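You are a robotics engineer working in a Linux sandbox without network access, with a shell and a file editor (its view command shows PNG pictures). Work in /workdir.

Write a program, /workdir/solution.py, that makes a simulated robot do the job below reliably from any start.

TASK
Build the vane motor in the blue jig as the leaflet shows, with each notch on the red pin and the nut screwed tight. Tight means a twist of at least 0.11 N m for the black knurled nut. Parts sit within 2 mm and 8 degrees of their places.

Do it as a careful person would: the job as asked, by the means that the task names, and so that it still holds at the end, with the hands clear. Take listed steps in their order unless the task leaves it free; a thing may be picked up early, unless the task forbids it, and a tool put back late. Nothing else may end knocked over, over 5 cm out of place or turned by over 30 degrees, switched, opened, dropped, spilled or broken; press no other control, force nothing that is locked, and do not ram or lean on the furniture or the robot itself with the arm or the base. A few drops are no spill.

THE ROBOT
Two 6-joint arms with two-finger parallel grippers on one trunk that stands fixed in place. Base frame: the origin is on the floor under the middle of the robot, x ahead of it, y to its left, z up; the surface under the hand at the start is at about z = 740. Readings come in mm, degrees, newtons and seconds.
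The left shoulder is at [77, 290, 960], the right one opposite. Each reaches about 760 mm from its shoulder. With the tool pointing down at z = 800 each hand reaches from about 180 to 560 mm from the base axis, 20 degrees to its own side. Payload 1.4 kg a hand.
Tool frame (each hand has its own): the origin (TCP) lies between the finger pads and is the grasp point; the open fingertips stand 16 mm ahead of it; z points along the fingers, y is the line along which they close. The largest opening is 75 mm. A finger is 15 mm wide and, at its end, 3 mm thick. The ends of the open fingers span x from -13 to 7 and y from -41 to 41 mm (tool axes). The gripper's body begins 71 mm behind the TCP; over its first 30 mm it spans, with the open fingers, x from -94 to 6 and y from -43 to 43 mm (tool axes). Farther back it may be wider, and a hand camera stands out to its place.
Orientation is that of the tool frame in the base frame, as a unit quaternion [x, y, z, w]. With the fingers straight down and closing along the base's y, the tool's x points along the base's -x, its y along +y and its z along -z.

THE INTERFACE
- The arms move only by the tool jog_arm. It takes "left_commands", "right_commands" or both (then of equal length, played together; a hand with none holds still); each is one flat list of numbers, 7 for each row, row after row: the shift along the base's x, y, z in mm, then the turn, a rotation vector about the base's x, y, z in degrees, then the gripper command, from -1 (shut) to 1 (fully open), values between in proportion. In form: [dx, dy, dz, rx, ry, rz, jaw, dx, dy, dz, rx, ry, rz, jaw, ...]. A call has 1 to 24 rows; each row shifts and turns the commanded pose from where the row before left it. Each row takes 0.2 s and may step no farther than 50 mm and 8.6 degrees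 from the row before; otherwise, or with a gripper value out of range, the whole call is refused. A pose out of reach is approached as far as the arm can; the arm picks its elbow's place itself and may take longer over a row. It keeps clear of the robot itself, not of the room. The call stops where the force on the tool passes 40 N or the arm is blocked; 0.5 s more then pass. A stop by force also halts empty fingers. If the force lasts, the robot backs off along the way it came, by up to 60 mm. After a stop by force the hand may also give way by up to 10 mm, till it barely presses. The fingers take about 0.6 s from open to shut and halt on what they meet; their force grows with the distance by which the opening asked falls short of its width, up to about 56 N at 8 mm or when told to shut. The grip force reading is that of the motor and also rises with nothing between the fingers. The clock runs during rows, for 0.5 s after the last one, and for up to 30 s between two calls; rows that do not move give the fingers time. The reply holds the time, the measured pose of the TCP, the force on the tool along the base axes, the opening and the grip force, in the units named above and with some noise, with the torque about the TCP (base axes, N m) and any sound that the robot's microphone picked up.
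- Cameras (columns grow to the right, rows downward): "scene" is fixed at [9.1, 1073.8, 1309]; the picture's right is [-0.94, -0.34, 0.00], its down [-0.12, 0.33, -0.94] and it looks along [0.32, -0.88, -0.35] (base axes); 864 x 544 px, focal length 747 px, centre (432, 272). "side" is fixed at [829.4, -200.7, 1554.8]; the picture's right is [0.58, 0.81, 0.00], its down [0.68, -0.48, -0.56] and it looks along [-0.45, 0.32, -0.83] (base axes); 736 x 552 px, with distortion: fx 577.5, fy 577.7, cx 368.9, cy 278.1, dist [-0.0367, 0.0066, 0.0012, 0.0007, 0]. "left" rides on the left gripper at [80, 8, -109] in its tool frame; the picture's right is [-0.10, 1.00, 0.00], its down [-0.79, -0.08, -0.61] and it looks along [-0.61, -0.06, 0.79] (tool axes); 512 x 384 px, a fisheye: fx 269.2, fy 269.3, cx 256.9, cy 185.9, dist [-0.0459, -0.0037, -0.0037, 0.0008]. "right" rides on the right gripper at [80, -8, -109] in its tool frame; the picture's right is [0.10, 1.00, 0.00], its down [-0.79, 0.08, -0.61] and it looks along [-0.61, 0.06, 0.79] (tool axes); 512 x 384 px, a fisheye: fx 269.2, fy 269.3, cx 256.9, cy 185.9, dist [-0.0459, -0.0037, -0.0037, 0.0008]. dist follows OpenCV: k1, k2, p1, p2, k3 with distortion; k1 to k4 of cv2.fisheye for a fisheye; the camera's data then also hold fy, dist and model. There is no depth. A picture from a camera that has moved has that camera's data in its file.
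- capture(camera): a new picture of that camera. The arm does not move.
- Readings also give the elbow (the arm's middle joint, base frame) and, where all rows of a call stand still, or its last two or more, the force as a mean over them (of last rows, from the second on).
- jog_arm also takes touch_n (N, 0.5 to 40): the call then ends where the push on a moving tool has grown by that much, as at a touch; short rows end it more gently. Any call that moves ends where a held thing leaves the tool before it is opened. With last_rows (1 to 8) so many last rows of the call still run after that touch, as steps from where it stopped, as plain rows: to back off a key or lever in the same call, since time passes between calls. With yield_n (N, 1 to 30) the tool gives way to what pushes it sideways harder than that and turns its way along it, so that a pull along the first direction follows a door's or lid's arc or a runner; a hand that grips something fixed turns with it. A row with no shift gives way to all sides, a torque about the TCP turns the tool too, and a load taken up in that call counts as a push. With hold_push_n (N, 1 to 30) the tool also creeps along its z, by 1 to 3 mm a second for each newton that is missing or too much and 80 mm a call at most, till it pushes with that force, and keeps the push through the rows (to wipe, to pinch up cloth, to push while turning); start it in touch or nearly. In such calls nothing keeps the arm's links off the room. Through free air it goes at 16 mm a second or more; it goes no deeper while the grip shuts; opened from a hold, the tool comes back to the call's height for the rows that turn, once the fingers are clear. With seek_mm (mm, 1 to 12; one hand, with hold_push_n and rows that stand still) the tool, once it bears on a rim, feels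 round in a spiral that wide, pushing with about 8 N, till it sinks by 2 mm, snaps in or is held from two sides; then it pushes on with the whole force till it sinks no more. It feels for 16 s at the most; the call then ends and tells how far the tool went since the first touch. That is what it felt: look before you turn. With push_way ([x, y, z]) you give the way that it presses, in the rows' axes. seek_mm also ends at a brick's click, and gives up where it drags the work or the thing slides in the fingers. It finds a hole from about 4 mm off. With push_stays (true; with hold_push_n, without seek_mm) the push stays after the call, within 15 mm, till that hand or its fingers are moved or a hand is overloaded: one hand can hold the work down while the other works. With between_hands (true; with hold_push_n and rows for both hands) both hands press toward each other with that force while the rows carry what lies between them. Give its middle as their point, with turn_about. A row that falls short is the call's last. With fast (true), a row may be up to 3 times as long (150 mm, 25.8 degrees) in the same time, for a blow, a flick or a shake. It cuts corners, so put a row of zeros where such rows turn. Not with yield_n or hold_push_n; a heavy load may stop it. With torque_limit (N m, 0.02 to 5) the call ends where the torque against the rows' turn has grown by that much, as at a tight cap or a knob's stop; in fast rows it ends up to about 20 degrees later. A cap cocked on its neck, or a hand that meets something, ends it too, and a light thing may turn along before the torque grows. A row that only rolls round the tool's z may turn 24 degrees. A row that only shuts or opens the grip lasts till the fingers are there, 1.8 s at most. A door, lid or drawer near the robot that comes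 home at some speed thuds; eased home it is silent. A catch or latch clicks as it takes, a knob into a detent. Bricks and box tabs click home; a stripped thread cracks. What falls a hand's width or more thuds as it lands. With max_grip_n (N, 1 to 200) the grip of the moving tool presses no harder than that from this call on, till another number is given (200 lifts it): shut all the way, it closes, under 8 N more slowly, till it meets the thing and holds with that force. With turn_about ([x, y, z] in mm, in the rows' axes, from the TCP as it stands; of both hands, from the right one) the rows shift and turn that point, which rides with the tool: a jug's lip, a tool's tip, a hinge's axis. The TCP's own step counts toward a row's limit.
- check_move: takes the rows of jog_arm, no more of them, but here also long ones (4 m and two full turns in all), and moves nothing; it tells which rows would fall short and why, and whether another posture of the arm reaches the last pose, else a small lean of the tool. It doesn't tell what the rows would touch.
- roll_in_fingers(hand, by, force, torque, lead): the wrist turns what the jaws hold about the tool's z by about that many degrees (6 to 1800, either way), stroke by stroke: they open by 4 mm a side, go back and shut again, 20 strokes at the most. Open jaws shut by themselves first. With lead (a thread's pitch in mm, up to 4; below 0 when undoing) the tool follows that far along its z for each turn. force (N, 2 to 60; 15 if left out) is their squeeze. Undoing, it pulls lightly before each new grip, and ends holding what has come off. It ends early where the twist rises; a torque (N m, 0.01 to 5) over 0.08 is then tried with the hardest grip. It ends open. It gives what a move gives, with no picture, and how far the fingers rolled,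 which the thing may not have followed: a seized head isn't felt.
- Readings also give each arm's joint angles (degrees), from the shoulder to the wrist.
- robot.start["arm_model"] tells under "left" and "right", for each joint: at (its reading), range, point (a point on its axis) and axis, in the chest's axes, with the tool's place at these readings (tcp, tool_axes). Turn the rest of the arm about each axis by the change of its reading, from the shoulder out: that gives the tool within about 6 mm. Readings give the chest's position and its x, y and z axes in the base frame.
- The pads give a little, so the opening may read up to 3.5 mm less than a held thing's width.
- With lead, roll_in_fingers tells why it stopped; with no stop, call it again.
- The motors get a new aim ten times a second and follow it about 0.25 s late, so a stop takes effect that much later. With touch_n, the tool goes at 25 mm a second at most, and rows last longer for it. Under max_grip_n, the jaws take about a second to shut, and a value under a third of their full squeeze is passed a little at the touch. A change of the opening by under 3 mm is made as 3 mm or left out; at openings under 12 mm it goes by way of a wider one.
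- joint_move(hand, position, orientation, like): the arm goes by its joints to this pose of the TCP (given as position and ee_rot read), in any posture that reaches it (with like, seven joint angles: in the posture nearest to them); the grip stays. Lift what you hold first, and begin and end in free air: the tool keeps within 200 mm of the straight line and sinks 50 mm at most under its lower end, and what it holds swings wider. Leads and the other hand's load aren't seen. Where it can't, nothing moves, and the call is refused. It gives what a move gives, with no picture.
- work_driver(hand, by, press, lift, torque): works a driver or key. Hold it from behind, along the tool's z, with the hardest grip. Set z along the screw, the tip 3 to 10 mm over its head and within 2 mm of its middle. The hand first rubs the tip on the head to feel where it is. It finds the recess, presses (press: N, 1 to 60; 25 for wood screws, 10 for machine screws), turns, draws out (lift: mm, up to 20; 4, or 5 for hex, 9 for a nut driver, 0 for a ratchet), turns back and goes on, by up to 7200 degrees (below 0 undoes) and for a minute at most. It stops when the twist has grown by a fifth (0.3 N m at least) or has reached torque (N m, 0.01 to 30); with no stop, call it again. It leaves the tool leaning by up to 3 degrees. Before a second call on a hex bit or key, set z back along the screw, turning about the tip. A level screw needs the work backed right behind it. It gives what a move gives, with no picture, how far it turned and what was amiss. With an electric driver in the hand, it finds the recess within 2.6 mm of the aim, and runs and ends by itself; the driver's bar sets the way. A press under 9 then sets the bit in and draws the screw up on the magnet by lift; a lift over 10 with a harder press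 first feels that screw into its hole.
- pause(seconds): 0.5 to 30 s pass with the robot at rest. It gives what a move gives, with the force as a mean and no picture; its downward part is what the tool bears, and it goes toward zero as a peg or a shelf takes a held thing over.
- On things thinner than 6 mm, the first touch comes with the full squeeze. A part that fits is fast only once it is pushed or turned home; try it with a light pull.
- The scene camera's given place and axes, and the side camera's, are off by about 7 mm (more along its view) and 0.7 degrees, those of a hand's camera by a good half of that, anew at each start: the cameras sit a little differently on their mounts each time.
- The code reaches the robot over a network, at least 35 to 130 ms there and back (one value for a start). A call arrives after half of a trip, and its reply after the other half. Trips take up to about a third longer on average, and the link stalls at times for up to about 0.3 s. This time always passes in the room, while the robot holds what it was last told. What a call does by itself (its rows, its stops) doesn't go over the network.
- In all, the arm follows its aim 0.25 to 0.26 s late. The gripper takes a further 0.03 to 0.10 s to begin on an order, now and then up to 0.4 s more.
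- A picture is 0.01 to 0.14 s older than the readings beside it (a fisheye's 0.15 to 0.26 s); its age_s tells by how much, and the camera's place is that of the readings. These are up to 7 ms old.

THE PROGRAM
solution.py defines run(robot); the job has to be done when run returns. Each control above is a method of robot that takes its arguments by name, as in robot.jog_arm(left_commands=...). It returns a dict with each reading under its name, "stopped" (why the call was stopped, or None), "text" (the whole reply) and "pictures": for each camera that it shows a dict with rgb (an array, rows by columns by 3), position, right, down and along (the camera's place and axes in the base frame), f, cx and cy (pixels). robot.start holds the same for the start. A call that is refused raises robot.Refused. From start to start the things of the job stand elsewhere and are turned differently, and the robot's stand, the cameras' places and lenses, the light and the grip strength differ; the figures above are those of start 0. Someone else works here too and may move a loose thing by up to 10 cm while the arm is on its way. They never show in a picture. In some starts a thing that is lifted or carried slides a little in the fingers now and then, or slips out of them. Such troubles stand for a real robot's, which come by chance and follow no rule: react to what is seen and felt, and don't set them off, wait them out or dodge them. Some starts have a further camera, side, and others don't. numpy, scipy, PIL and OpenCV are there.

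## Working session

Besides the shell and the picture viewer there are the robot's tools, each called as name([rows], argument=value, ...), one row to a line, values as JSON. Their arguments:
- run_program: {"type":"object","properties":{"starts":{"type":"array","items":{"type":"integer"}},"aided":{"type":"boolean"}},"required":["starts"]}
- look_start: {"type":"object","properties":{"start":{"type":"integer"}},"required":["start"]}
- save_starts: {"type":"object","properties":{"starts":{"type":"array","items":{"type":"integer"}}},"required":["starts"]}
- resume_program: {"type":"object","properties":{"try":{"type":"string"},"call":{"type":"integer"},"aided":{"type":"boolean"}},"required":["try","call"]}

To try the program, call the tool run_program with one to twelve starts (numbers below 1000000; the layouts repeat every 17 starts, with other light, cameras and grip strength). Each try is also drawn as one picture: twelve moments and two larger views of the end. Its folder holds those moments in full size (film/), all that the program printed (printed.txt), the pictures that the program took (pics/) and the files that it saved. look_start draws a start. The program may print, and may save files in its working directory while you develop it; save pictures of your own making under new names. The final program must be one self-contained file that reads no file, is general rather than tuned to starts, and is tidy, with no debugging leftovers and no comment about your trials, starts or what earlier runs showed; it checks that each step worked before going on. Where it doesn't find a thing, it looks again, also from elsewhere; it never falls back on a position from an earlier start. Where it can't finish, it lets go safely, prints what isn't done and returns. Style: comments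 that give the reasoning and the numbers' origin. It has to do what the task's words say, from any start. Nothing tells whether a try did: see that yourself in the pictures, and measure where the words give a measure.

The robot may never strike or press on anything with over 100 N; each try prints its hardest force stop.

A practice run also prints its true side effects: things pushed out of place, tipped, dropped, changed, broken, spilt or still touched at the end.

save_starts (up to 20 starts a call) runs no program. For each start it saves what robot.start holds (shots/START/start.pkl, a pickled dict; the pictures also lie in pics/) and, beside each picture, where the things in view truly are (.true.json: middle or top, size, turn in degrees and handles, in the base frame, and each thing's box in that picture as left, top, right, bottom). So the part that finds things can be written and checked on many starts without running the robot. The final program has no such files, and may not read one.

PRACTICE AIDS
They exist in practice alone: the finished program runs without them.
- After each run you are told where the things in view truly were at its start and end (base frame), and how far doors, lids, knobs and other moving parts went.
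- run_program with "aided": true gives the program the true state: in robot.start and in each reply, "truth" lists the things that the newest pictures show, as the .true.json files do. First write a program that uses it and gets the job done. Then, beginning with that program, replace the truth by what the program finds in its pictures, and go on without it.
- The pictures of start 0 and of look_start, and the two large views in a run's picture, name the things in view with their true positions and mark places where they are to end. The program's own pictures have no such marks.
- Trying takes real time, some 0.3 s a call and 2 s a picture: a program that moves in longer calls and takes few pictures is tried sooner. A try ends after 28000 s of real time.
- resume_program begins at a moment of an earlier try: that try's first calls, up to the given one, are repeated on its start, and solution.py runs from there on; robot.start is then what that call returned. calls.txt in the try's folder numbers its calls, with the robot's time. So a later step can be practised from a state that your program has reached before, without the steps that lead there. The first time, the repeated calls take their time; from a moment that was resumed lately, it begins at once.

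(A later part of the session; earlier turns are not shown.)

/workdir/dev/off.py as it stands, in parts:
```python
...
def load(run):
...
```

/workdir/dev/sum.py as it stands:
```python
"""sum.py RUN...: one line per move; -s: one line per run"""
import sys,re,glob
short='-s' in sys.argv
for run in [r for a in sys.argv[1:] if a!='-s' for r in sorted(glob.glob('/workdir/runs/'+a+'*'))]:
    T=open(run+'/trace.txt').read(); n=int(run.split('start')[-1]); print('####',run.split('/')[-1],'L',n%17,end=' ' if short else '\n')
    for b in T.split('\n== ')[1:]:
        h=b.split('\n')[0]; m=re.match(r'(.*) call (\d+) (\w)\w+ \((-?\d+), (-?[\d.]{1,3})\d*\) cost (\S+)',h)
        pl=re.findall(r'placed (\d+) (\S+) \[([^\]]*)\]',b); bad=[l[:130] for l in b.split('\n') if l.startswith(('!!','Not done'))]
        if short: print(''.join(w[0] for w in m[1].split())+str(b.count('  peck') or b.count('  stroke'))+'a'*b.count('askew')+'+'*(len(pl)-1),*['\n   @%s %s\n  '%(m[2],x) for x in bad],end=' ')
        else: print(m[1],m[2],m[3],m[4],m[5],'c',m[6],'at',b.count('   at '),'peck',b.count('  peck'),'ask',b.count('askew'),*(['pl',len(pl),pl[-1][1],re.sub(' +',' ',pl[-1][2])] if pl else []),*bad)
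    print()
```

run_program(starts=[174,176,162,165,167,168], aided=true)

```text
start 174: the program ran to its end; ended at 204 s after 77 calls; force stops 0; side effects: none; picture: runs/029_start174/film.png
truly, at the start (base frame, mm): ball bearing middle [433.0, 141.0, 744.0], turned -159.0 degrees; bronze end plate middle [339.0, 217.0, 745.0], turned -75.0 degrees; ball bearing middle [319.0, -101.0, 744.0], turned 79.0 degrees; bronze end plate middle [438.0, 221.0, 745.0], turned -95.0 degrees; dark motor cylinder middle [193.0, 15.0, 752.0], turned -112.0 degrees; slotted rotor middle [246.0, 108.0, 778.0], turned -23.0 degrees; fibre vane middle [369.0, -33.0, 755.0], turned -97.0 degrees; fibre vane middle [335.0, -28.0, 755.0], turned -97.0 degrees; fibre vane middle [301.0, -24.0, 755.0], turned -97.0 degrees; fibre vane middle [267.0, -20.0, 755.0], turned -97.0 degrees; black knurled nut middle [256.0, -117.0, 748.0], turned -57.0 degrees; nylon parts holder middle [347.0, -30.0, 756.0], turned 83.0 degrees; leaflet middle [597.0, 3.0, 873.0], turned -91.0 degrees; fine P400 sanding disc middle [440.0, 373.0, 761.0], turned 115.0 degrees
truly, at the end (base frame, mm): ball bearing middle [433.0, 141.0, 744.0], turned -159.0 degrees; bronze end plate middle [339.0, 217.0, 745.0], turned -75.0 degrees; ball bearing middle [319.0, -101.0, 744.0], turned 79.0 degrees; bronze end plate middle [438.0, 221.0, 745.0], turned -95.0 degrees; dark motor cylinder middle [193.0, 15.0, 752.0], turned -112.0 degrees; slotted rotor middle [253.0, 196.0, 760.0], turned -8.0 degrees; fibre vane middle [369.0, -33.0, 755.0], turned -97.0 degrees; fibre vane middle [335.0, -28.0, 755.0], turned -97.0 degrees; fibre vane middle [301.0, -24.0, 755.0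], turned -97.0 degrees; fibre vane middle [267.0, -20.0, 755.0], turned -97.0 degrees; black knurled nut middle [256.0, -117.0, 748.0], turned -57.0 degrees; fine P400 sanding disc middle [440.0, 373.0, 761.0], turned 115.0 degrees; blue tray middle [270.0, 572.0, 771.0], turned -90.0 degrees; yellow-taped bundle middle [35.0, -480.0, 758.0], turned -179.0 degrees; wooden bar holder middle [453.0, 572.0, 768.0], turned -90.0 degrees; medium P240 sanding disc middle [585.0, 369.0, 761.0], turned 95.0 degrees
Not done: fit the bearing, fit the lower plate, fit the rotor, fit the cylinder, fit the vane, fit the vane, fit the vane, fit the vane, fit the upper plate, fit the bearing, fit the nut, tighten the nut. Stopped because the rotor is not in sight.
calls 77 cpu 104

start 176: the program ran to its end; ended at 932 s after 445 calls; force stops 0; side effects: none; picture: runs/029_start176/film.png
truly, at the start (base frame, mm): ball bearing middle [396.0, -180.0, 744.0], turned -59.0 degrees; bronze end plate middle [478.0, 164.0, 745.0], turned -105.0 degrees; ball bearing middle [591.0, 11.0, 744.0], turned -156.0 degrees; bronze end plate middle [591.0, 98.0, 745.0], turned 57.0 degrees; dark motor cylinder middle [308.0, 115.0, 752.0], turned 87.0 degrees; slotted rotor middle [486.0, -214.0, 778.0], turned -144.0 degrees; fibre vane middle [458.0, -73.0, 755.0], turned -96.0 degrees; fibre vane middle [424.0, -69.0, 755.0], turned -96.0 degrees; fibre vane middle [390.0, -65.0, 755.0], turned -96.0 degrees; fibre vane middle [357.0, -62.0, 755.0], turned -96.0 degrees; black knurled nut middle [422.0, 96.0, 748.0], turned 16.0 degrees; yellow-taped bundle middle [185.0, -530.0, 758.0], turned -179.0 degrees; red-taped bundle middle [115.0, -530.0,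 758.0], turned -180.0 degrees; nylon parts holder middle [436.0, -71.0, 756.0], turned 84.0 degrees; blue-taped bundle middle [45.0, -530.0, 758.0], turned 179.0 degrees; fine P400 sanding disc middle [590.0, 323.0, 761.0], turned 115.0 degrees
truly, at the end (base frame, mm): ball bearing middle [500.0, 50.0, 807.0], turned 31.0 degrees; bronze end plate middle [500.0, 50.0, 769.0], turned -90.0 degrees; ball bearing middle [500.0, 50.0, 765.0], turned 163.0 degrees; bronze end plate middle [500.0, 50.0, 803.0], turned -88.0 degrees; dark motor cylinder middle [500.0, 50.0, 786.0], turned -90.0 degrees; slotted rotor middle [500.0, 50.0, 786.0], turned -94.0 degrees; fibre vane middle [483.0, 51.0, 785.0], turned 176.0 degrees; fibre vane middle [515.0, 49.0, 785.0], turned -3.0 degrees; fibre vane middle [499.0, 35.0, 785.0], turned -94.0 degrees; fibre vane middle [501.0, 64.0, 785.0], turned 86.0 degrees; black knurled nut middle [500.0, 50.0, 819.0], turned -125.0 degrees; yellow-taped bundle middle [185.0, -530.0, 758.0], turned -179.0 degrees; red-taped bundle middle [115.0, -530.0, 758.0], turned -180.0 degrees; blue tray middle [420.0, 522.0, 771.0], turned -90.0 degrees; blue-taped bundle middle [45.0, -530.0, 758.0], turned 179.0 degrees; fine P400 sanding disc middle [590.0, 323.0, 761.0], turned 115.0 degrees
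calls 445 cpu 134

start 162: the program ran to its end; ended at 768 s after 354 calls; force stops 0; side effects: none; picture: runs/029_start162/film.png
truly, at the start (base frame, mm): ball bearing middle [298.0, -234.0, 744.0], turned 157.0 degrees; bronze end plate middle [258.0, 215.0, 745.0], turned -97.0 degrees; ball bearing middle [207.0, -13.0, 744.0], turned 155.0 degrees; bronze end plate middle [436.0, 68.0, 745.0], turned 48.0 degrees; dark motor cylinder middle [233.0, 128.0, 752.0], turned 156.0 degrees; slotted rotor middle [229.0, -102.0, 778.0], turned -169.0 degrees; fibre vane middle [392.0, -29.0, 755.0], turned -91.0 degrees; fibre vane middle [358.0, -28.0, 755.0], turned -91.0 degrees; fibre vane middle [324.0, -28.0, 755.0], turned -91.0 degrees; fibre vane middle [290.0, -27.0, 755.0], turned -91.0 degrees; black knurled nut middle [233.0, 52.0, 748.0], turned 56.0 degrees; nylon parts holder middle [370.0, -29.0, 756.0], turned 89.0 degrees; leaflet middle [599.0, 43.0, 873.0], turned -89.0 degrees; fine P400 sanding disc middle [440.0, 373.0, 761.0], turned 115.0 degrees
truly, at the end (base frame, mm): ball bearing middle [350.0, 100.0, 765.0], turned -112.0 degrees; bronze end plate middle [350.0, 100.0, 769.0], turned -90.0 degrees; ball bearing middle [350.0, 100.0, 807.0], turned -95.0 degrees; bronze end plate middle [350.0, 100.0, 803.0], turned -90.0 degrees; dark motor cylinder middle [350.0, 100.0, 786.0], turned -90.0 degrees; slotted rotor middle [350.0, 100.0, 786.0], turned -94.0 degrees; fibre vane middle [333.0, 102.0, 785.0], turned 177.0 degrees; fibre vane middle [351.0, 115.0, 785.0], turned 85.0 degrees; black knurled nut middle [350.0, 100.0, 819.0], turned 143.0 degrees; fine P400 sanding disc middle [440.0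, 373.0, 761.0], turned 115.0 degrees; blue tray middle [270.0, 572.0, 771.0], turned -90.0 degrees; yellow-taped bundle middle [35.0, -480.0, 758.0], turned -179.0 degrees; wooden bar holder middle [453.0, 572.0, 768.0], turned -90.0 degrees; medium P240 sanding disc middle [585.0, 369.0, 761.0], turned 95.0 degrees; red-taped bundle middle [-35.0, -480.0, 758.0], turned -180.0 degrees; nylon parts holder middle [367.0, -28.0, 756.0], turned 89.0 degrees
calls 354 cpu 113

start 165: the program ran to its end; ended at 921 s after 510 calls; force stops 0; side effects: none; picture: runs/029_start165/film.png
truly, at the start (base frame, mm): ball bearing middle [390.0, 91.0, 744.0], turned 92.0 degrees; bronze end plate middle [449.0, 272.0, 745.0], turned -91.0 degrees; ball bearing middle [396.0, -88.0, 744.0], turned -131.0 degrees; bronze end plate middle [444.0, 162.0, 745.0], turned 116.0 degrees; dark motor cylinder middle [628.0, 179.0, 752.0], turned 109.0 degrees; slotted rotor middle [485.0, -170.0, 778.0], turned -29.0 degrees; fibre vane middle [493.0, 14.0, 755.0], turned -85.0 degrees; fibre vane middle [459.0, 11.0, 755.0], turned -85.0 degrees; fibre vane middle [425.0, 8.0, 755.0], turned -85.0 degrees; fibre vane middle [391.0, 5.0, 755.0], turned -85.0 degrees; black knurled nut middle [639.0, 29.0, 748.0], turned 23.0 degrees; nylon parts holder middle [471.0, 12.0, 756.0], turned 95.0 degrees; yellow-taped bundle middle [235.0, -430.0, 758.0], turned -179.0 degrees; red-taped bundle middle [165.0, -430.0, 758.0], turned -180.0 degrees; blue-taped bundle middle [95.0, -430.0, 758.0], turned 179.0 degrees
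truly, at the end (base frame, mm): ball bearing middle [550.0, 150.0, 765.0], turned -176.0 degrees; bronze end plate middle [550.0, 150.0, 769.0], turned -90.0 degrees; ball bearing middle [550.0, 150.0, 807.0], turned 115.0 degrees; bronze end plate middle [550.0, 150.0, 803.0], turned -90.0 degrees; dark motor cylinder middle [551.0, 150.0, 786.0], turned -90.0 degrees; slotted rotor middle [550.0, 150.0, 786.0], turned -4.0 degrees; fibre vane middle [565.0, 149.0, 785.0], turned -4.0 degrees; fibre vane middle [549.0, 135.0, 785.0], turned -94.0 degrees; fibre vane middle [534.0, 151.0, 785.0], turned -3.0 degrees; fibre vane middle [551.0, 164.0, 785.0], turned 86.0 degrees; black knurled nut middle [550.0, 150.0, 819.0], turned -45.0 degrees; yellow-taped bundle middle [235.0, -430.0, 758.0], turned -179.0 degrees; red-taped bundle middle [165.0, -430.0, 758.0], turned -180.0 degrees; blue-taped bundle middle [95.0, -430.0, 758.0], turned 179.0 degrees; blue tray middle [470.0, 622.0, 771.0], turned -90.0 degrees; fine P400 sanding disc middle [640.0, 423.0, 761.0], turned 115.0 degrees
truly, parts that move: brown tube carton left wall turns from 90 (shut) to 0 (open) degrees: 2 at the start, 2 to 2 on the way, 2 at the end
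calls 510 cpu 117

start 167: the program ran to its end; ended at 778 s after 392 calls; force stops 0; side effects: none; picture: runs/029_start167/film.png
truly, at the start (base frame, mm): ball bearing middle [597.0, 179.0, 744.0], turned -121.0 degrees; bronze end plate middle [352.0, 271.0, 745.0], turned -86.0 degrees; ball bearing middle [339.0, 17.0, 744.0], turned -105.0 degrees; bronze end plate middle [557.0, 274.0, 745.0], turned -85.0 degrees; dark motor cylinder middle [391.0, 164.0, 752.0], turned -112.0 degrees; slotted rotor middle [525.0, 201.0, 778.0], turned 169.0 degrees; fibre vane middle [525.0, -4.0, 755.0], turned -74.0 degrees; fibre vane middle [492.0, -13.0, 755.0], turned -74.0 degrees; fibre vane middle [459.0, -22.0, 755.0], turned -74.0 degrees; fibre vane middle [427.0, -32.0, 755.0], turned -74.0 degrees; black knurled nut middle [568.0, -126.0, 748.0], turned 11.0 degrees; nylon parts holder middle [504.0, -10.0, 756.0], turned 106.0 degrees; fine P400 sanding disc middle [590.0, 423.0, 761.0], turned 115.0 degrees; yellow-taped bundle middle [185.0, -430.0, 758.0], turned -179.0 degrees; leaflet middle [734.0, 95.0, 873.0], turned -89.0 degrees; red-taped bundle middle [115.0, -430.0, 758.0], turned -180.0 degrees
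truly, at the end (base frame, mm): ball bearing middle [500.0, 150.0, 807.0], turned -33.0 degrees; bronze end plate middle [500.0, 150.0, 769.0], turned -91.0 degrees; ball bearing middle [500.0, 150.0, 765.0], turned -16.0 degrees; bronze end plate middle [500.0, 150.0, 803.0], turned -90.0 degrees; dark motor cylinder middle [500.0, 150.0, 786.0], turned -90.0 degrees; slotted rotor middle [500.0, 150.0, 786.0], turned -4.0 degrees; fibre vane middle [501.0, 165.0, 785.0], turned -94.0 degrees; fibre vane middle [483.0, 151.0, 785.0], turned -3.0 degrees; fibre vane middle [515.0, 149.0, 785.0], turned -4.0 degrees; fibre vane middle [499.0, 135.0, 785.0], turned -94.0 degrees; black knurled nut middle [500.0, 150.0, 819.0], turned 95.0 degrees; yellow-taped bundle middle [185.0, -430.0, 758.0], turned -179.0 degrees; red-taped bundle middle [115.0, -430.0, 758.0], turned -180.0 degrees; blue-taped bundle middle [45.0, -430.0, 758.0], turned 179.0 degrees; blue tray middle [420.0, 622.0, 771.0], turned -90.0 degrees; fine P400 sanding disc middle [590.0, 423.0, 761.0], turned 115.0 degrees
calls 392 cpu 126

start 168: the program ran to its end; ended at 792 s after 409 calls; force stops 0; side effects: none; picture: runs/029_start168/film.png
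truly, at the start (base frame, mm): ball bearing middle [301.0, -20.0, 744.0], turned -74.0 degrees; bronze end plate middle [338.0, 224.0, 745.0], turned -100.0 degrees; ball bearing middle [352.0, -192.0, 744.0], turned -75.0 degrees; bronze end plate middle [512.0, 182.0, 745.0], turned 41.0 degrees; dark motor cylinder middle [325.0, 137.0, 752.0], turned -95.0 degrees; slotted rotor middle [436.0, -112.0, 778.0], turned 30.0 degrees; fibre vane middle [481.0, -20.0, 755.0], turned -78.0 degrees; fibre vane middle [448.0, -27.0, 755.0], turned -78.0 degrees; fibre vane middle [414.0, -35.0, 755.0], turned -78.0 degrees; fibre vane middle [381.0, -42.0, 755.0], turned -78.0 degrees; black knurled nut middle [554.0, -119.0, 748.0], turned -174.0 degrees; nylon parts holder middle [459.0, -25.0, 756.0], turned 102.0 degrees; yellow-taped bundle middle [135.0, -480.0, 758.0], turned -179.0 degrees
truly, at the end (base frame, mm): ball bearing middle [450.0, 100.0, 765.0], turned 17.0 degrees; bronze end plate middle [450.0, 100.0, 769.0], turned -90.0 degrees; ball bearing middle [450.0, 100.0, 807.0], turned 16.0 degrees; bronze end plate middle [450.0, 100.0, 803.0], turned -90.0 degrees; dark motor cylinder middle [450.0, 100.0, 786.0], turned -90.0 degrees; slotted rotor middle [450.0, 100.0, 786.0], turned -4.0 degrees; fibre vane middle [434.0, 101.0, 785.0], turned 177.0 degrees; fibre vane middle [449.0, 85.0, 785.0], turned -93.0 degrees; fibre vane middle [464.0, 99.0, 785.0], turned -3.0 degrees; fibre vane middle [451.0, 115.0, 785.0], turned 87.0 degrees; black knurled nut middle [450.0, 100.0, 819.0], turned 170.0 degrees; yellow-taped bundle middle [135.0, -480.0, 758.0], turned -179.0 degrees; red-taped bundle middle [65.0, -480.0, 758.0], turned -180.0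 degrees; blue tray middle [370.0, 572.0, 771.0], turned -90.0 degrees; fine P400 sanding disc middle [540.0, 373.0, 761.0], turned 115.0 degrees; blue-taped bundle middle [-5.0, -480.0, 758.0], turned 179.0 degrees
calls 409 cpu 114
```

```bash
cd /workdir && python3 dev/sum.py -s 029; python3 dev/t22.py 029_start174 rotor; cat runs/029_start174/trace.txt | cut -c1-170 | tail -60; cat dev/t22.py
```

```text
#### 029_start162 L 9 b3 lp1 r1 c0 c1 v1 v1 v1+ v1 up1 b1 n1 s13 
#### 029_start165 L 12 b1 lp1 r0 r1 c0 c1 v1+ v1+ v1+ v1 up1 b1++ n1 s13 
   @331 !! STOP call 378 stopped in row 3 (left hand): the held thing left the tool; the comman []
   
   @331 !! the left arm fell short: stopped in row 3 (left hand): the held thing left the tool; the commanded pose is now the measured one
   
   @331 !! the fingers shut without the nut
   
#### 029_start167 L 14 b1 lp1 r1 c1 v1+ v1+ v1 v1 up0 up1 b2 n0 n1 s13 
#### 029_start168 L 15 b1 lp1 r1a c1 v1+ v1 v1+ v1 up0 
   @217 !! the upper plate is not where it was
   up0 up1 b1 n1 s15 
#### 029_start174 L 4 
#### 029_start176 L 6 b0 
   @36 !! the bearing is not where it was
   b1 lp1 r0 r1 c1 v1+ v2 v1+ v1 up0 up0 up1 b1 n1 s13 
1 [246.0, 108.0, 778.0] -23.0 0
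14 [253.0, 196.0, 760.0] -8.0 90
   cal right 686 0.93 [-4.3  7.4  1.9  0.1 -0.   0.2]
   cal right 600 0.93 [-1.5  1.5  2.6  0.8  0.7  0. ]
   drift 0.3 40
   cal right 628 0.94 [ 3.4  1.1  4.3  0.1  0.3 -0.1]
   cal right 534 0.81 [ 0.7  0.2 -0.8  0.4  0.8 -0.1]
  jig views [8, 8]
    holder [346. -26.] 0.74 [(np.float64(0.98), -6), (np.float64(0.98), -6)] 1.22
    holder [508. 142.] 0.47 [(np.float64(0.4), -90), (np.float64(0.42), -90)] 0.37
    holder [275.5 -20. ] 0.41 [(np.float64(0.59), 174), (np.float64(0.97), 174)] 0.69
    lower plate [415.  230.5] 0.77 [(np.float64(0.86), 87), (np.float64(0.96), 90)] 0.85
    lower plate [316. 226.] 0.7 [(np.float64(0.91), 108), (np.float64(0.88), 106)] 1.54
    lower plate [160. 301.] 0.11 [(np.float64(0.25), -27), (np.float64(0.25), 24)] 0.08
    upper plate [415.  230.5] 0.77 [(np.float64(0.94), 87), (np.float64(0.97), 87)] 1.56
    upper plate [160. 301.] 0.11 [(np.float64(0.23), -57), (np.float64(0.31), 30)] -0.4
    bearing [412. 151.] 0.77 [(np.float64(0.91), 0), (np.float64(0.63), 0)] 1.17
    bearing [304. -95.] 0.71 [(np.float64(0.62), 0), (np.float64(0.56), 0)] 0.91
    bearing [ 505.  -156.5] 0.21 [(np.float64(0.19), 0), (np.float64(0.15), 0)] -0.07
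    bearing [304. -95.] 0.71 [(np.float64(0.62), 0), (np.float64(0.56), 0)] 0.91
    bearing [ 505.  -156.5] 0.21 [(np.float64(0.19), 0), (np.float64(0.15), 0)] -0.07
    bearing [305.5  49. ] 0.21 [(np.float64(0.18), 0), (np.float64(0.14), 0)] -0.08
    cylinder [175.  19.] 0.69 [(np.float64(0.97), 63), (np.float64(0.98), 72)] 1.16
    cylinder [ 499. -167.] 0.22 [(np.float64(0.33), 13), (np.float64(0.36), 6)] 0.07
    cylinder [491.5 169. ] 0.22 [(np.float64(0.27), 115), (np.float64(0.22), 175)] -0.04
    rotor [226.  113.5] 0.27 [(np.float64(0.11), 61), (np.float64(0.09), 41)] -0.13
    rotor [ 490. -164.] 0.22 [(np.float64(0.22), 60), (np.float64(0.32), -1)] -0.01
    rotor [214. -38.] 0.2 [(np.float64(0.04), 60), (np.float64(0.26), 20)] -0.15
   cal left 498 0.87 [ 0.7 -1.   2.7 -0.1 -0.1 -0.1]
   cal left 392 0.95 [-3.6 -2.8 -1.7 -0.3  0.2 -0.2]
   cal left 693 0.93 [ 2.   0.7  1.3 -0.5  0.3  0.2]
   cal left 654 0.93 [-1.7  0.4 -1.9 -0.1  0.5 -0. ]
   cal left 605 0.9 [ 0.2 -0.6  2.2  0.2 -0.1  0.2]
   cal left 625 0.95 [-0.1 -1.1  0.6 -0.3  0.1  0.3]
   cal right 469 0.91 [-0.4  0.4  2.   0.6  0.1  0.1]
   cal right 608 0.95 [-3.   0.  -0.1  0.1  0.8  0.1]
   drift 0.3 46
   cal right 697 0.94 [-2.9  2.5 -0.5 -0.4 -0.   0.3]
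   cal right 596 0.94 [-1.2  2.4  2.2  0.4  0.6 -0.2]
   drift 0.4 40
   cal right 629 0.95 [ 1.3  0.1  2.6  0.   0.3 -0.1]
   cal right 555 0.87 [ 1.4 -0.1 -1.   0.3  0.4  0. ]
  jig views [14, 14]
    holder [346. -26.] 0.74 [(np.float64(0.98), -6), (np.float64(0.98), -6)] 1.22
    holder [509.5 142. ] 0.48 [(np.float64(0.43), -89), (np.float64(0.43), 90)] 0.41
    holder [569.5 206.5] 0.39 [(np.float64(0.44), 13), (np.float64(0.42), 5)] 0.32
    lower plate [415.  230.5] 0.8 [(np.float64(0.88), 84), (np.float64(0.87), 87)] 0.77
    lower plate [316.  224.5] 0.72 [(np.float64(0.92), 107), (np.float64(0.91), 108)] 1.56
    upper plate [415.  230.5] 0.8 [(np.float64(0.92), 87), (np.float64(0.94), 87)] 1.65
    bearing [413.5 149.5] 0.78 [(np.float64(0.94), 0), (np.float64(0.91), 0)] 1.22
    bearing [305.5 -95. ] 0.74 [(np.float64(0.69), 0), (np.float64(0.62), 0)] 0.98
    bearing [307.  49.] 0.21 [(np.float64(0.18), 0), (np.float64(0.13), 0)] -0.09
    bearing [305.5 -95. ] 0.74 [(np.float64(0.69), 0), (np.float64(0.62), 0)] 0.98
    bearing [307.  49.] 0.21 [(np.float64(0.18), 0), (np.float64(0.13), 0)] -0.09
    bearing [359.5  49. ] 0.19 [(np.float64(0.17), 0), (np.float64(0.22), 0)] -0.09
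    cylinder [176.5  17.5] 0.72 [(np.float64(0.98), 63), (np.float64(0.97), 62)] 1.19
    cylinder [ 494.5 -168.5] 0.24 [(np.float64(0.34), 13), (np.float64(0.29), -135)] 0.05
    cylinder [490.  167.5] 0.23 [(np.float64(0.3), 127), (np.float64(0.24), 128)] -0.0
    rotor [215.5 -39.5] 0.21 [(np.float64(0.08), 62), (np.float64(0.03), 60)] -0.24
    rotor [266.5  16. ] 0.19 [(np.float64(0.25), 82), (np.float64(0.19), 3)] -0.09
    rotor [232. 184.] 0.19 [(np.float64(0.39), 24), (np.float64(0.35), 24)] 0.06
Not done: fit the bearing, fit the lower plate, fit the rotor, fit the cylinder, fit the vane, fit the vane, fit the vane, fit the vane, fit the upper plate, fit the bear
"""t22.py RUN name: truth of things with that name over time"""
import pickle,sys,numpy as np
st,log,notes=pickle.load(open(f'/workdir/runs/{sys.argv[1]}/log.pkl','rb')); seen=[]
for i,(n,k,r) in enumerate(log):
    for t in r.get('truth') or []:
        if sys.argv[2] in t['name']:
            v=(t['centre'],t['yaw'],t['tilt'])
            if v not in seen: seen.append(v); print(i+1,*v)
```

View /workdir/runs/029_start174/film.png

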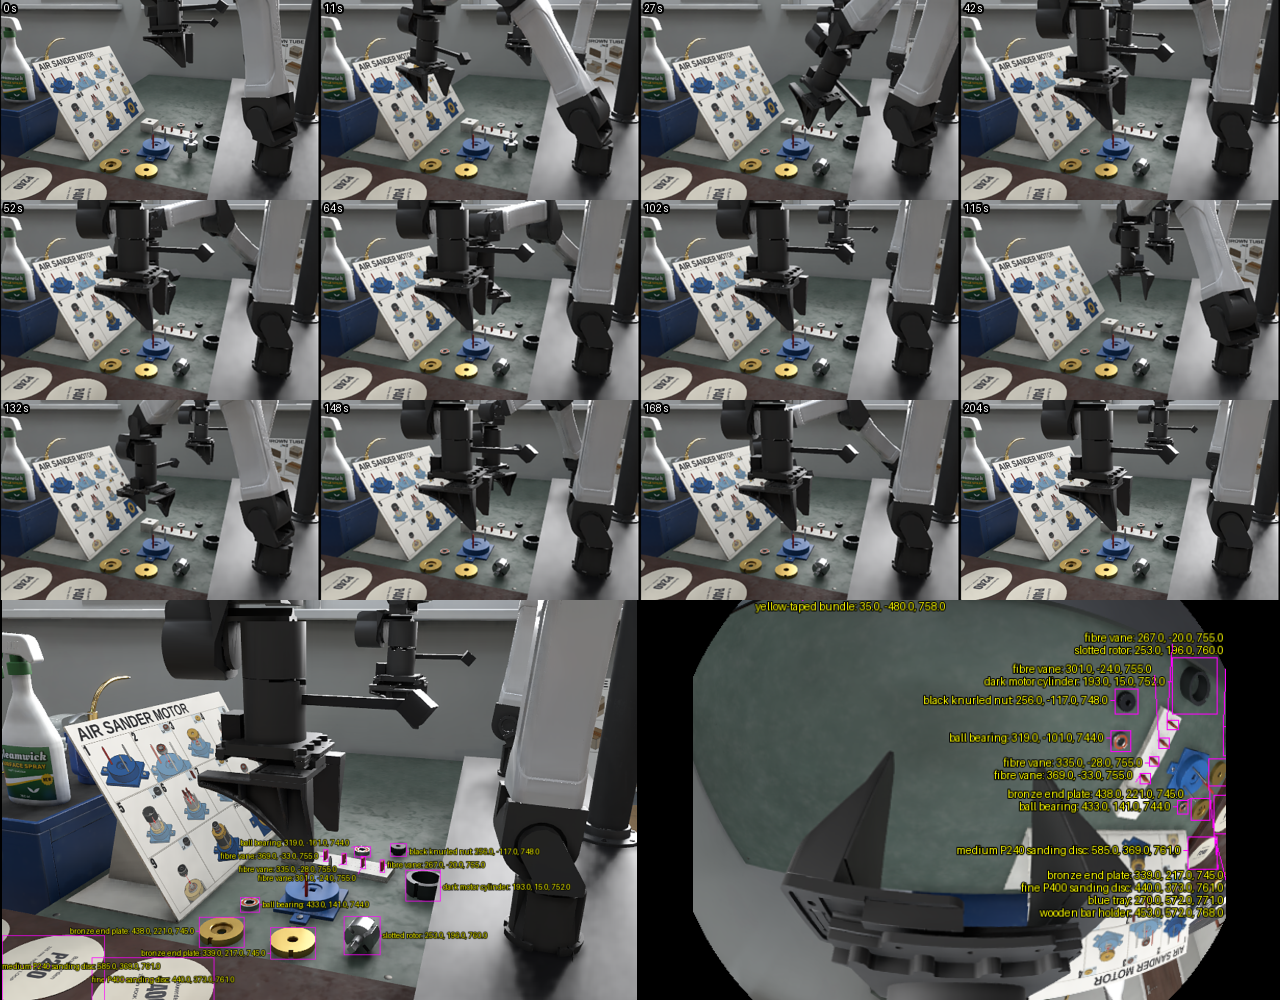

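```bash
cd /workdir && python3 dev/calls.py 029_start174 1 16; ls runs/029_start174/film | head -30; sed -n 1,18p runs/029_start174/calls.txt | cut -c1-150; cat dev/calls.py; python3 - <<'E'
import pickle
st,log,notes=pickle.load(open('/workdir/runs/029_start174/log.pkl','rb'))
for i,(n,k,r) in enumerate(log[:16]):
    print(i+1,n,[ (t['centre'],t['tilt']) for t in r.get('truth') or [] if 'rotor' in t['name']])
E
```

```text
1 jog_a r 14 [258.1, -329.1, 949.1] [-6.6, -5.8, 0.0, 117.2, 68.5, 90.3, -6.8] [2.4, -0.1, 0.5] 74.9 
2 jog_a l 10 [249.0, 179.2, 951.0] [27.4, -1.9, 0.0, 113.1, 68.6, 90.0, 27.5] [2.0, -2.5, 0.0] 74.9 
3 capture left
4 jog_a l 10 [371.9, 158.7, 939.9] [23.3, 20.3, 0.0, 88.9, 65.5, 91.2, 13.1] [-4.3, -0.3, -0.9] 74.9 
5 capture left
6 jog_a l 9 [450.4, 140.5, 929.2] [22.2, 29.6, 0.0, 78.1, 57.4, 91.8, 7.1] [-4.9, 1.4, -0.4] 74.9 
7 capture left
8 jog_a l 9 [399.5, 59.2, 926.8] [35.3, 28.7, 0.0, 79.8, 56.9, 90.0, 0.2] [3.0, -2.1, -0.1] 74.9 
9 capture left
10 jog_a l 19 [342.7, 95.8, 873.4] [43.0, 15.3, 0.0, 112.3, 46.1, 89.8, -89.5] [1.4, -1.3, 0.2] 74.9 
11 capture left
12 jog_a l 11 [364.0, 182.6, 873.3] [13.2, 11.8, 0.0, 116.8, 46.7, 60.1, -90.1] [2.5, -0.7, -0.4] 74.9 
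13 capture left
14 jog_a l 16 [266.4, 122.4, 882.9] [42.7, -17.7, 0.0, 146.8, 15.5, 96.9, 13.7] [1.3, 0.3, 1.5] 74.9 
15 capture left
16 jog_a l 20 [359.3, 83.3, 876.4] [29.4, 16.9, 0.0, 109.8, 47.2, 90.1, 107.1] [-3.0, 0.9, -0.5] 74.9 
00_0s.png
01_11s.png
02_27s.png
03_42s.png
04_52s.png
05_64s.png
06_102s.png
07_115s.png
08_132s.png
09_148s.png
10_168s.png
11_204s.png
1 3.4 s jog_arm
2 6.0 s jog_arm
3 6.1 s capture
4 8.9 s jog_arm
5 8.9 s capture
6 11.4 s jog_arm
7 11.4 s capture
8 13.9 s jog_arm
9 14.0 s capture
10 20.1 s jog_arm
11 20.2 s capture
12 23.3 s jog_arm
13 23.4 s capture
14 27.4 s jog_arm
15 27.5 s capture
16 32.3 s jog_arm
17 32.4 s capture
18 36.4 s jog_arm
"""calls.py RUN first last: readings per call"""
import pickle,sys,numpy as np
st,log,notes=pickle.load(open(f'/workdir/runs/{sys.argv[1]}/log.pkl','rb'))
for i in range(int(sys.argv[2]),int(sys.argv[3])+1):
    if i>len(log): break
    n,k,r=log[i-1]
    if n=='capture': print(i,'capture',k['camera']); continue
    h=k.get('hand') or ('right' if 'right_commands' in k else 'left')
    print(i,n[:5],h[0],len(k.get(h+'_commands',[]))//7,r[h+'_position'],r[h+'_joint angles'],r[h+'_ft_force'],r[h+'_grip_width'],(r['stopped'] or '')[:40])
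1 jog_arm [([246.0, 108.0, 778.0], 0)]
2 jog_arm [([246.0, 108.0, 778.0], 0)]
3 capture [([246.0, 108.0, 778.0], 0)]
4 jog_arm [([246.0, 108.0, 778.0], 0)]
5 capture [([246.0, 108.0, 778.0], 0)]
6 jog_arm [([246.0, 108.0, 778.0], 0)]
7 capture [([246.0, 108.0, 778.0], 0)]
8 jog_arm [([246.0, 108.0, 778.0], 0)]
9 capture [([246.0, 108.0, 778.0], 0)]
10 jog_arm [([246.0, 108.0, 778.0], 0)]
11 capture [([246.0, 108.0, 778.0], 0)]
12 jog_arm [([246.0, 108.0, 778.0], 0)]
13 capture [([246.0, 108.0, 778.0], 0)]
14 jog_arm [([253.0, 196.0, 760.0], 90)]
15 capture [([253.0, 196.0, 760.0], 90)]
16 jog_arm [([253.0, 196.0, 760.0], 90)]
```

```bash
cd /workdir && cat > dev/moves.py <<'E'
"""moves.py RUN...: jumps of things that the fingers were not at"""
import pickle,sys,glob,numpy as np
for run in [r for a in sys.argv[1:] for r in sorted(glob.glob('/workdir/runs/'+a+'*'))]:
    try: st,log,notes=pickle.load(open(run+'/log.pkl','rb'))
    except Exception as e: continue
    if 'truth' not in st: continue
    first={}
    prev=st['truth']; known=[(t['name'],np.array(t['centre']),t['yaw']) for t in prev]; out=[]; near=[]
    P={h:np.array(st[h+'_position']) for h in('left','right')}; shut=[]
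    for i,(n,k,r) in enumerate(log):
        if 'left_position' in r:
            P={h:np.array(r[h+'_position']) for h in P}
            W={h:r[h+'_grip_width'] for h in P}
            shut.append(any(r[h+'_finger_force']>10 for h in P))
        for t in r.get('truth') or []:
            if not any(w in t['name'] for w in('rotor','bearing','plate','cylinder','nut','vane','nylon')): continue
            c=np.array(t['centre']); same=[x for x in known if x[0]==t['name']]
            d=min([np.linalg.norm(x[1]-c) for x in same] or [0])
            if d>8 and c[2]<780 and min(np.linalg.norm(P[h]-c) for h in P)>45 and not any(shut[-3:]):
                out.append((i+1,t['name'].split()[-1],round(d),c.tolist(),t['tilt'],'hand',round(min(np.linalg.norm(P[h]-c) for h in P))))
            if d>0 or not same: known.append((t['name'],c,t['yaw']))
    print(run.split('/')[-1],len(log),*out[:4])
E
python3 dev/moves.py 02
```

```text
020_start0 93 (92, 'cylinder', 73, [368.0, 140.0, 752.0], 0, 'hand', 94)
020_start5 184
021_start0 343
021_start5 230
022_start5 130
023_start5 89 (1, 'plate', 80, [400.0, 100.0, 769.0], 180, 'hand', 95)
024_start5 113 (1, 'plate', 80, [400.0, 100.0, 769.0], 180, 'hand', 96)
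025_start119 459
025_start122 422
025_start124 428
025_start129 460
026_start137 148 (85, 'rotor', 38, [554.0, -98.0, 760.0], 90, 'hand', 78)
026_start138 611
026_start140 103
026_start143 533
026_start147 447
026_start149 358 (57, 'plate', 72, [325.0, 242.0, 745.0], 180, 'hand', 75)
027_start147 66
028_start154 431
028_start157 83
028_start159 332
028_start161 363
029_start162 354
029_start165 510
029_start167 392
029_start168 409
029_start174 77 (14, 'rotor', 90, [253.0, 196.0, 760.0], 90, 'hand', 144)
029_start176 445 (43, 'bearing', 70, [465.0, -167.0, 744.0], 0, 'hand', 98)
```

View /workdir/runs/029_start174/film/02_27s.png

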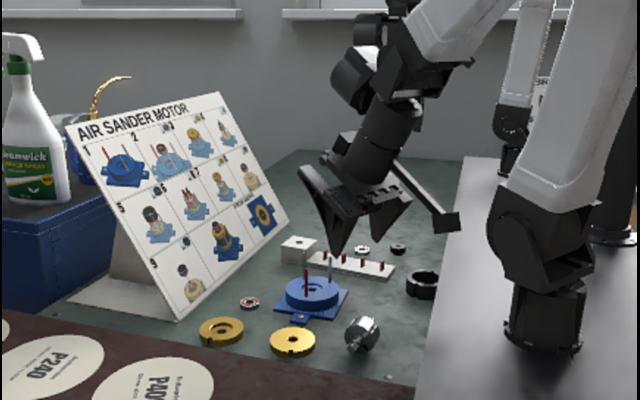

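```bash
cd /workdir && python3 dev/t22.py 029_start168 plate | head -12; grep -n -B12 -A3 'not where' runs/029_start168/trace.txt | cut -c1-150; grep -A44 '== spanner' runs/029_start165/trace.txt | grep -v '   jig' | cut -c1-170
```

```text
1 [338.0, 224.0, 745.0] -100.0 180
1 [512.0, 182.0, 745.0] 41.0 0
65 [337.0, 223.0, 745.0] -100.0 180
67 [451.0, 101.0, 828.0] -91.0 179
69 [451.0, 100.0, 817.0] -90.0 179
71 [449.0, 100.0, 805.0] -90.0 180
72 [450.0, 100.0, 792.0] -90.0 180
73 [450.0, 100.0, 779.0] -90.0 180
74 [450.0, 100.0, 769.0] -90.0 180
240 [513.0, 181.0, 745.0] 41.0 0
242 [451.0, 103.0, 845.0] -89.0 0
243 [451.0, 103.0, 844.0] -89.0 1
208-   rotor 75 0.88 [-0.3 -0.  -0.1  0.  -0.  -0.1]
209-  over 23.3 [ 0.4 -2.1 27.1 -0.1  0.3 -0.1] [0. 0.]  
210-  peck [ 0.6 -0.1 21.   0.4  0.6 -0.1] [-2.4, -2.4, 1.8]
211-  lower [ 0.3  0.1 18.2  0.2  0.2  0. ] [1.8, 2.1, -0.2]
212-   held 3 0.38 [-3.4  0.  -2.1 -0.   0.1  0. ] total [-4.7  0.  -2.3 -0.1 -0.  -0.3] anew
213-   jig 555 0.93 [ 0.1 -0.1  0.1 -0.1 -0.  -0. ] tilt 0.11
214-   rotor 54 0.85 [-0.  -0.2 -0.   0.1  0.   0.1]
215-   jig 523 0.92 [ 0.8 -1.   0.2 -0.   0.1 -0.1] tilt 0.15
216-   rotor 142 0.82 [ 0.1  0.2 -0.   0.   0.   0.1]
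217-  placed 15 1.0 [0. 0. 0. 0. 0. 0.] [([433.0, 100.0, 785.0], 179.0, 0), ([449.0, 85.0, 785.0], -90.0, 0), ([464.0, 100.0, 785.0], 0.0, 0), ([449.0
218-== upper plate call 217 left (0, 1.0) cost 0.1 at [526. 197.] to [465. 111. 798.] yaws [49, -83]
219-   check upper plate 161 0.93 [ -0.7  -3.2  -0.9   0.2  -0.3 -12. ] z 739.1 notch 0.0
220:!! the upper plate is not where it was
221-    upper plate [524.5 194.5] 0.81 [(np.float64(0.91), -144), (np.float64(0.89), -137)] 1.44
222-    upper plate [256. 316.] 0.13 [(np.float64(0.33), -135), (np.float64(0.52), 39)] -0.22
223-== upper plate call 230 left (8, 1.6666666666666665) cost 1.6 at [526. 196.] to [465. 111. 798.] yaws [18, -107]
== spanner call 331 left (8, 1.6666666666666665) cost 0 sweep 200
  nut 93 0.63 7.5 hand [ 0.9  2.9 12.8  0.8 -1.   0.2] [(827.0, -42.0)]
   stroke 200 [ -0.6   1.2   5.2  -0.2   0.2 160. ] [6.8, -2.1, 0.0] 0.08 25.3 34.1 None
  nut 89 0.7 7.2 hand [-1.5 -3.6  8.  -0.2 -0.2 -0.1] [(826.0, 118.0)]
   stroke 200 [ -2.2   2.5  12.    0.1  -0.4 160.6] [7.9, -1.4, -0.1] 0.03 25.5 34.8 None
   drift 0.4 43
  nut 93 0.66 6.5 hand [-0.3  1.9 11.9  0.1 -0.3  0. ] [(825.0, -82.0)]
   stroke 200 [ -0.6   1.3   6.2  -0.3   0.6 160.3] [8.2, -2.3, -1.4] 0.04 25.6 34.9 None
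   drift 1.0 46
  nut 91 0.61 5.9 hand [ 1.   0.  11.9  0.9 -0.7 -0.2] [(825.0, 79.0)]
!! STOP call 378 stopped in row 3 (left hand): the held thing left the tool; the comman []
!! the left arm fell short: stopped in row 3 (left hand): the held thing left the tool; the commanded pose is now the measured one
   drift 0.5 40
   drift 0.5 40
  nut 91 0.68 5.8 hand [ 0.2 -0.3  8.1  0.2  0.2  0. ] [(825.0, 78.0)]
!! the fingers shut without the nut
  nut 90 0.63 5.7 hand [ 0.5 -0.7  8.3  0.3 -0.1  0.1] [(825.0, 79.0)]
   stroke 200 [  0.5  -0.5   6.2  -0.6   0.3 160.5] [7.1, -2.7, -0.3] 0.06 25.1 35.7 None
  nut 91 0.61 5.0 hand [-0.5  0.8 10.8 -0.3 -0.1  0.3] [(824.0, -120.0)]
   stroke 200 [ -1.3   0.4   6.3  -0.3  -0.  160.4] [-4.1, 2.3, -3.4] 0.08 25.6 35.9 None
  nut 93 0.6 4.7 hand [ 1.   1.2 10.5  0.4 -0.5 -0.1] [(823.0, 41.0)]
   stroke 200 [ -2.8   2.2   9.6  -0.2  -0.7 160.6] [7.9, -1.4, 0.1] 0.04 25.5 35.2 None
  nut 91 0.67 3.8 hand [-0.  -1.2  7.  -0.1 -0.2 -0.1] [(823.0, -156.0)]
   stroke 200 [ -1.6   1.1   0.4  -0.3   0.3 160.3] [-4.2, 1.7, -4.8] 0.03 25.5 35.1 None
  nut 93 0.53 3.2 hand [ 1.1  0.1  7.2  0.1 -0.  -0. ] [(822.0, 4.0)]
   stroke 200 [ -2.1   1.6   2.5  -0.2   0.1 160.5] [2.1, 0.4, -1.7] 0.06 25.6 36.0 None
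   drift 0.4 44
  nut 91 0.65 2.5 hand [ 1.4  0.7  7.   0.5 -0.3 -0.1] [(821.0, 165.0)]
   stroke 200 [ -2.4   2.2   4.1  -0.   -0.2 160.4] [7.1, -1.2, 0.8] 0.06 25.3 34.8 None
  nut 90 0.64 1.9 hand [-0.2 -0.6  4.7  0.  -0.3  0. ] [(820.0, -33.0)]
```

```bash
cd /workdir && ls runs/029_start174/pics | tr '\n' ' ' | cut -c1-900; cat dev/t29.py; cat dev/wrap.py
```

```text
000_left.json 000_left.png 000_right.json 000_right.png 000_scene.json 000_scene.png 000_side.json 000_side.png 004_left.json 004_left.png 006_left.json 006_left.png 009_left.json 009_left.png 011_left.json 011_left.png 014_left.json 014_left.png 016_left.json 016_left.png 019_left.json 019_left.png 021_left.json 021_left.png 025_right.json 025_right.png 028_right.json 028_right.png 030_right.json 030_right.png 033_right.json 033_right.png 036_right.json 036_right.png 038_right.json 038_right.png 041_right.json 041_right.png 043_right.json 043_right.png 046_right.json 046_right.png 048_right.json 048_right.png 052_left.json 052_left.png 055_left.json 055_left.png 057_left.json 057_left.png 060_left.json 060_left.png 062_left.json 062_left.png 065_left.json 065_left.png 067_left.json 067_left.png 070_left.json 070_left.png 074_right.json 074_right.png 076_right.json 076_right.png 078_righ
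"""t29.py RUN CK call..: whole pictures with the believed things"""
exec(open('/workdir/dev/off.py').read())
run=sys.argv[1]; job=ck(run,int(sys.argv[2])); calls=[int(c) for c in sys.argv[3:]]; log,notes,pics=pictures_of(run,job,min(calls),max(calls)+6); ims=[]
for c in calls:
    c=min(k for k in pics if k>=c); p=pics[c]
    im=draw(p,[(t.shape,t.frame) for t in job.bench.things()],None,0,1.5 if 0 else 2)[::1,::1]; im=cv2.resize(im,None,fx=.75,fy=.75,interpolation=cv2.INTER_AREA); cv2.putText(im,str(c),(5,20),0,.7,(255,255,0),2); ims.append(im)
    print(c,p.tool[:3,3],p.camera[:3,3])
save(ims,2)


# ======== practice wrapper ========
import pickle as _pk, traceback as _tb, time as _time, io as _io
np.set_printoptions(suppress=True,linewidth=200)
class _Log:
    def __init__(s,robot): s.r=robot; s.start=robot.start; s.Refused=robot.Refused; s.log=[]; s.notes=[]; s.base=0; s.start0=robot.start
    def __getattr__(s,name):
        f=getattr(s.r,name)
        def g(**k):
            r=f(**k); s.log.append((name,k,r)); return r
        return g
def _named(): return {k:v for k,v in globals().items() if isinstance(v,Shape) or (isinstance(v,type) and v.__module__==Shape.__module__)}
class _P(_pk.Pickler):
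    def persistent_id(s,o):
        if o is LOG: return 'LOG'
        if isinstance(o,(Shape,type)): return next((k for k,v in _named().items() if v is o),None)
    def reducer_override(s,o):
        import copyreg
        if type(o) in _named().values() and not isinstance(o,Shape): return (copyreg._reconstructor,(type(o),object,None),o.__dict__)
        return NotImplemented
class _U(_pk.Unpickler):
    def persistent_load(s,k): return globals()[k]
def checkpoint(job):
    with open('ck_%d.pkl'%(LOG.base+len(LOG.log)),'wb') as f: _P(f).dump((job,LOG.start0))
def resumed(robot):
    import base64,zlib
    job,LOG.start0=_U(_io.BytesIO(zlib.decompress(base64.b64decode(RESUME[1])))).load(); LOG.base=RESUME[0]
    return job
_run=run
def run(robot):
    global LOG
    LOG=_Log(robot); t=_time.process_time()
    LOG.start0={k:({c:{a:b for a,b in p.items() if a!='rgb'} for c,p in v.items()} if k=='pictures' else v) for k,v in robot.start.items()}
    try: _run(LOG)
    except BaseException: _tb.print_exc()
    print('calls',len(LOG.log),'cpu %.0f'%(_time.process_time()-t))
    _pk.dump((LOG.start0,LOG.log,LOG.notes),open('log.pkl','wb'))
```

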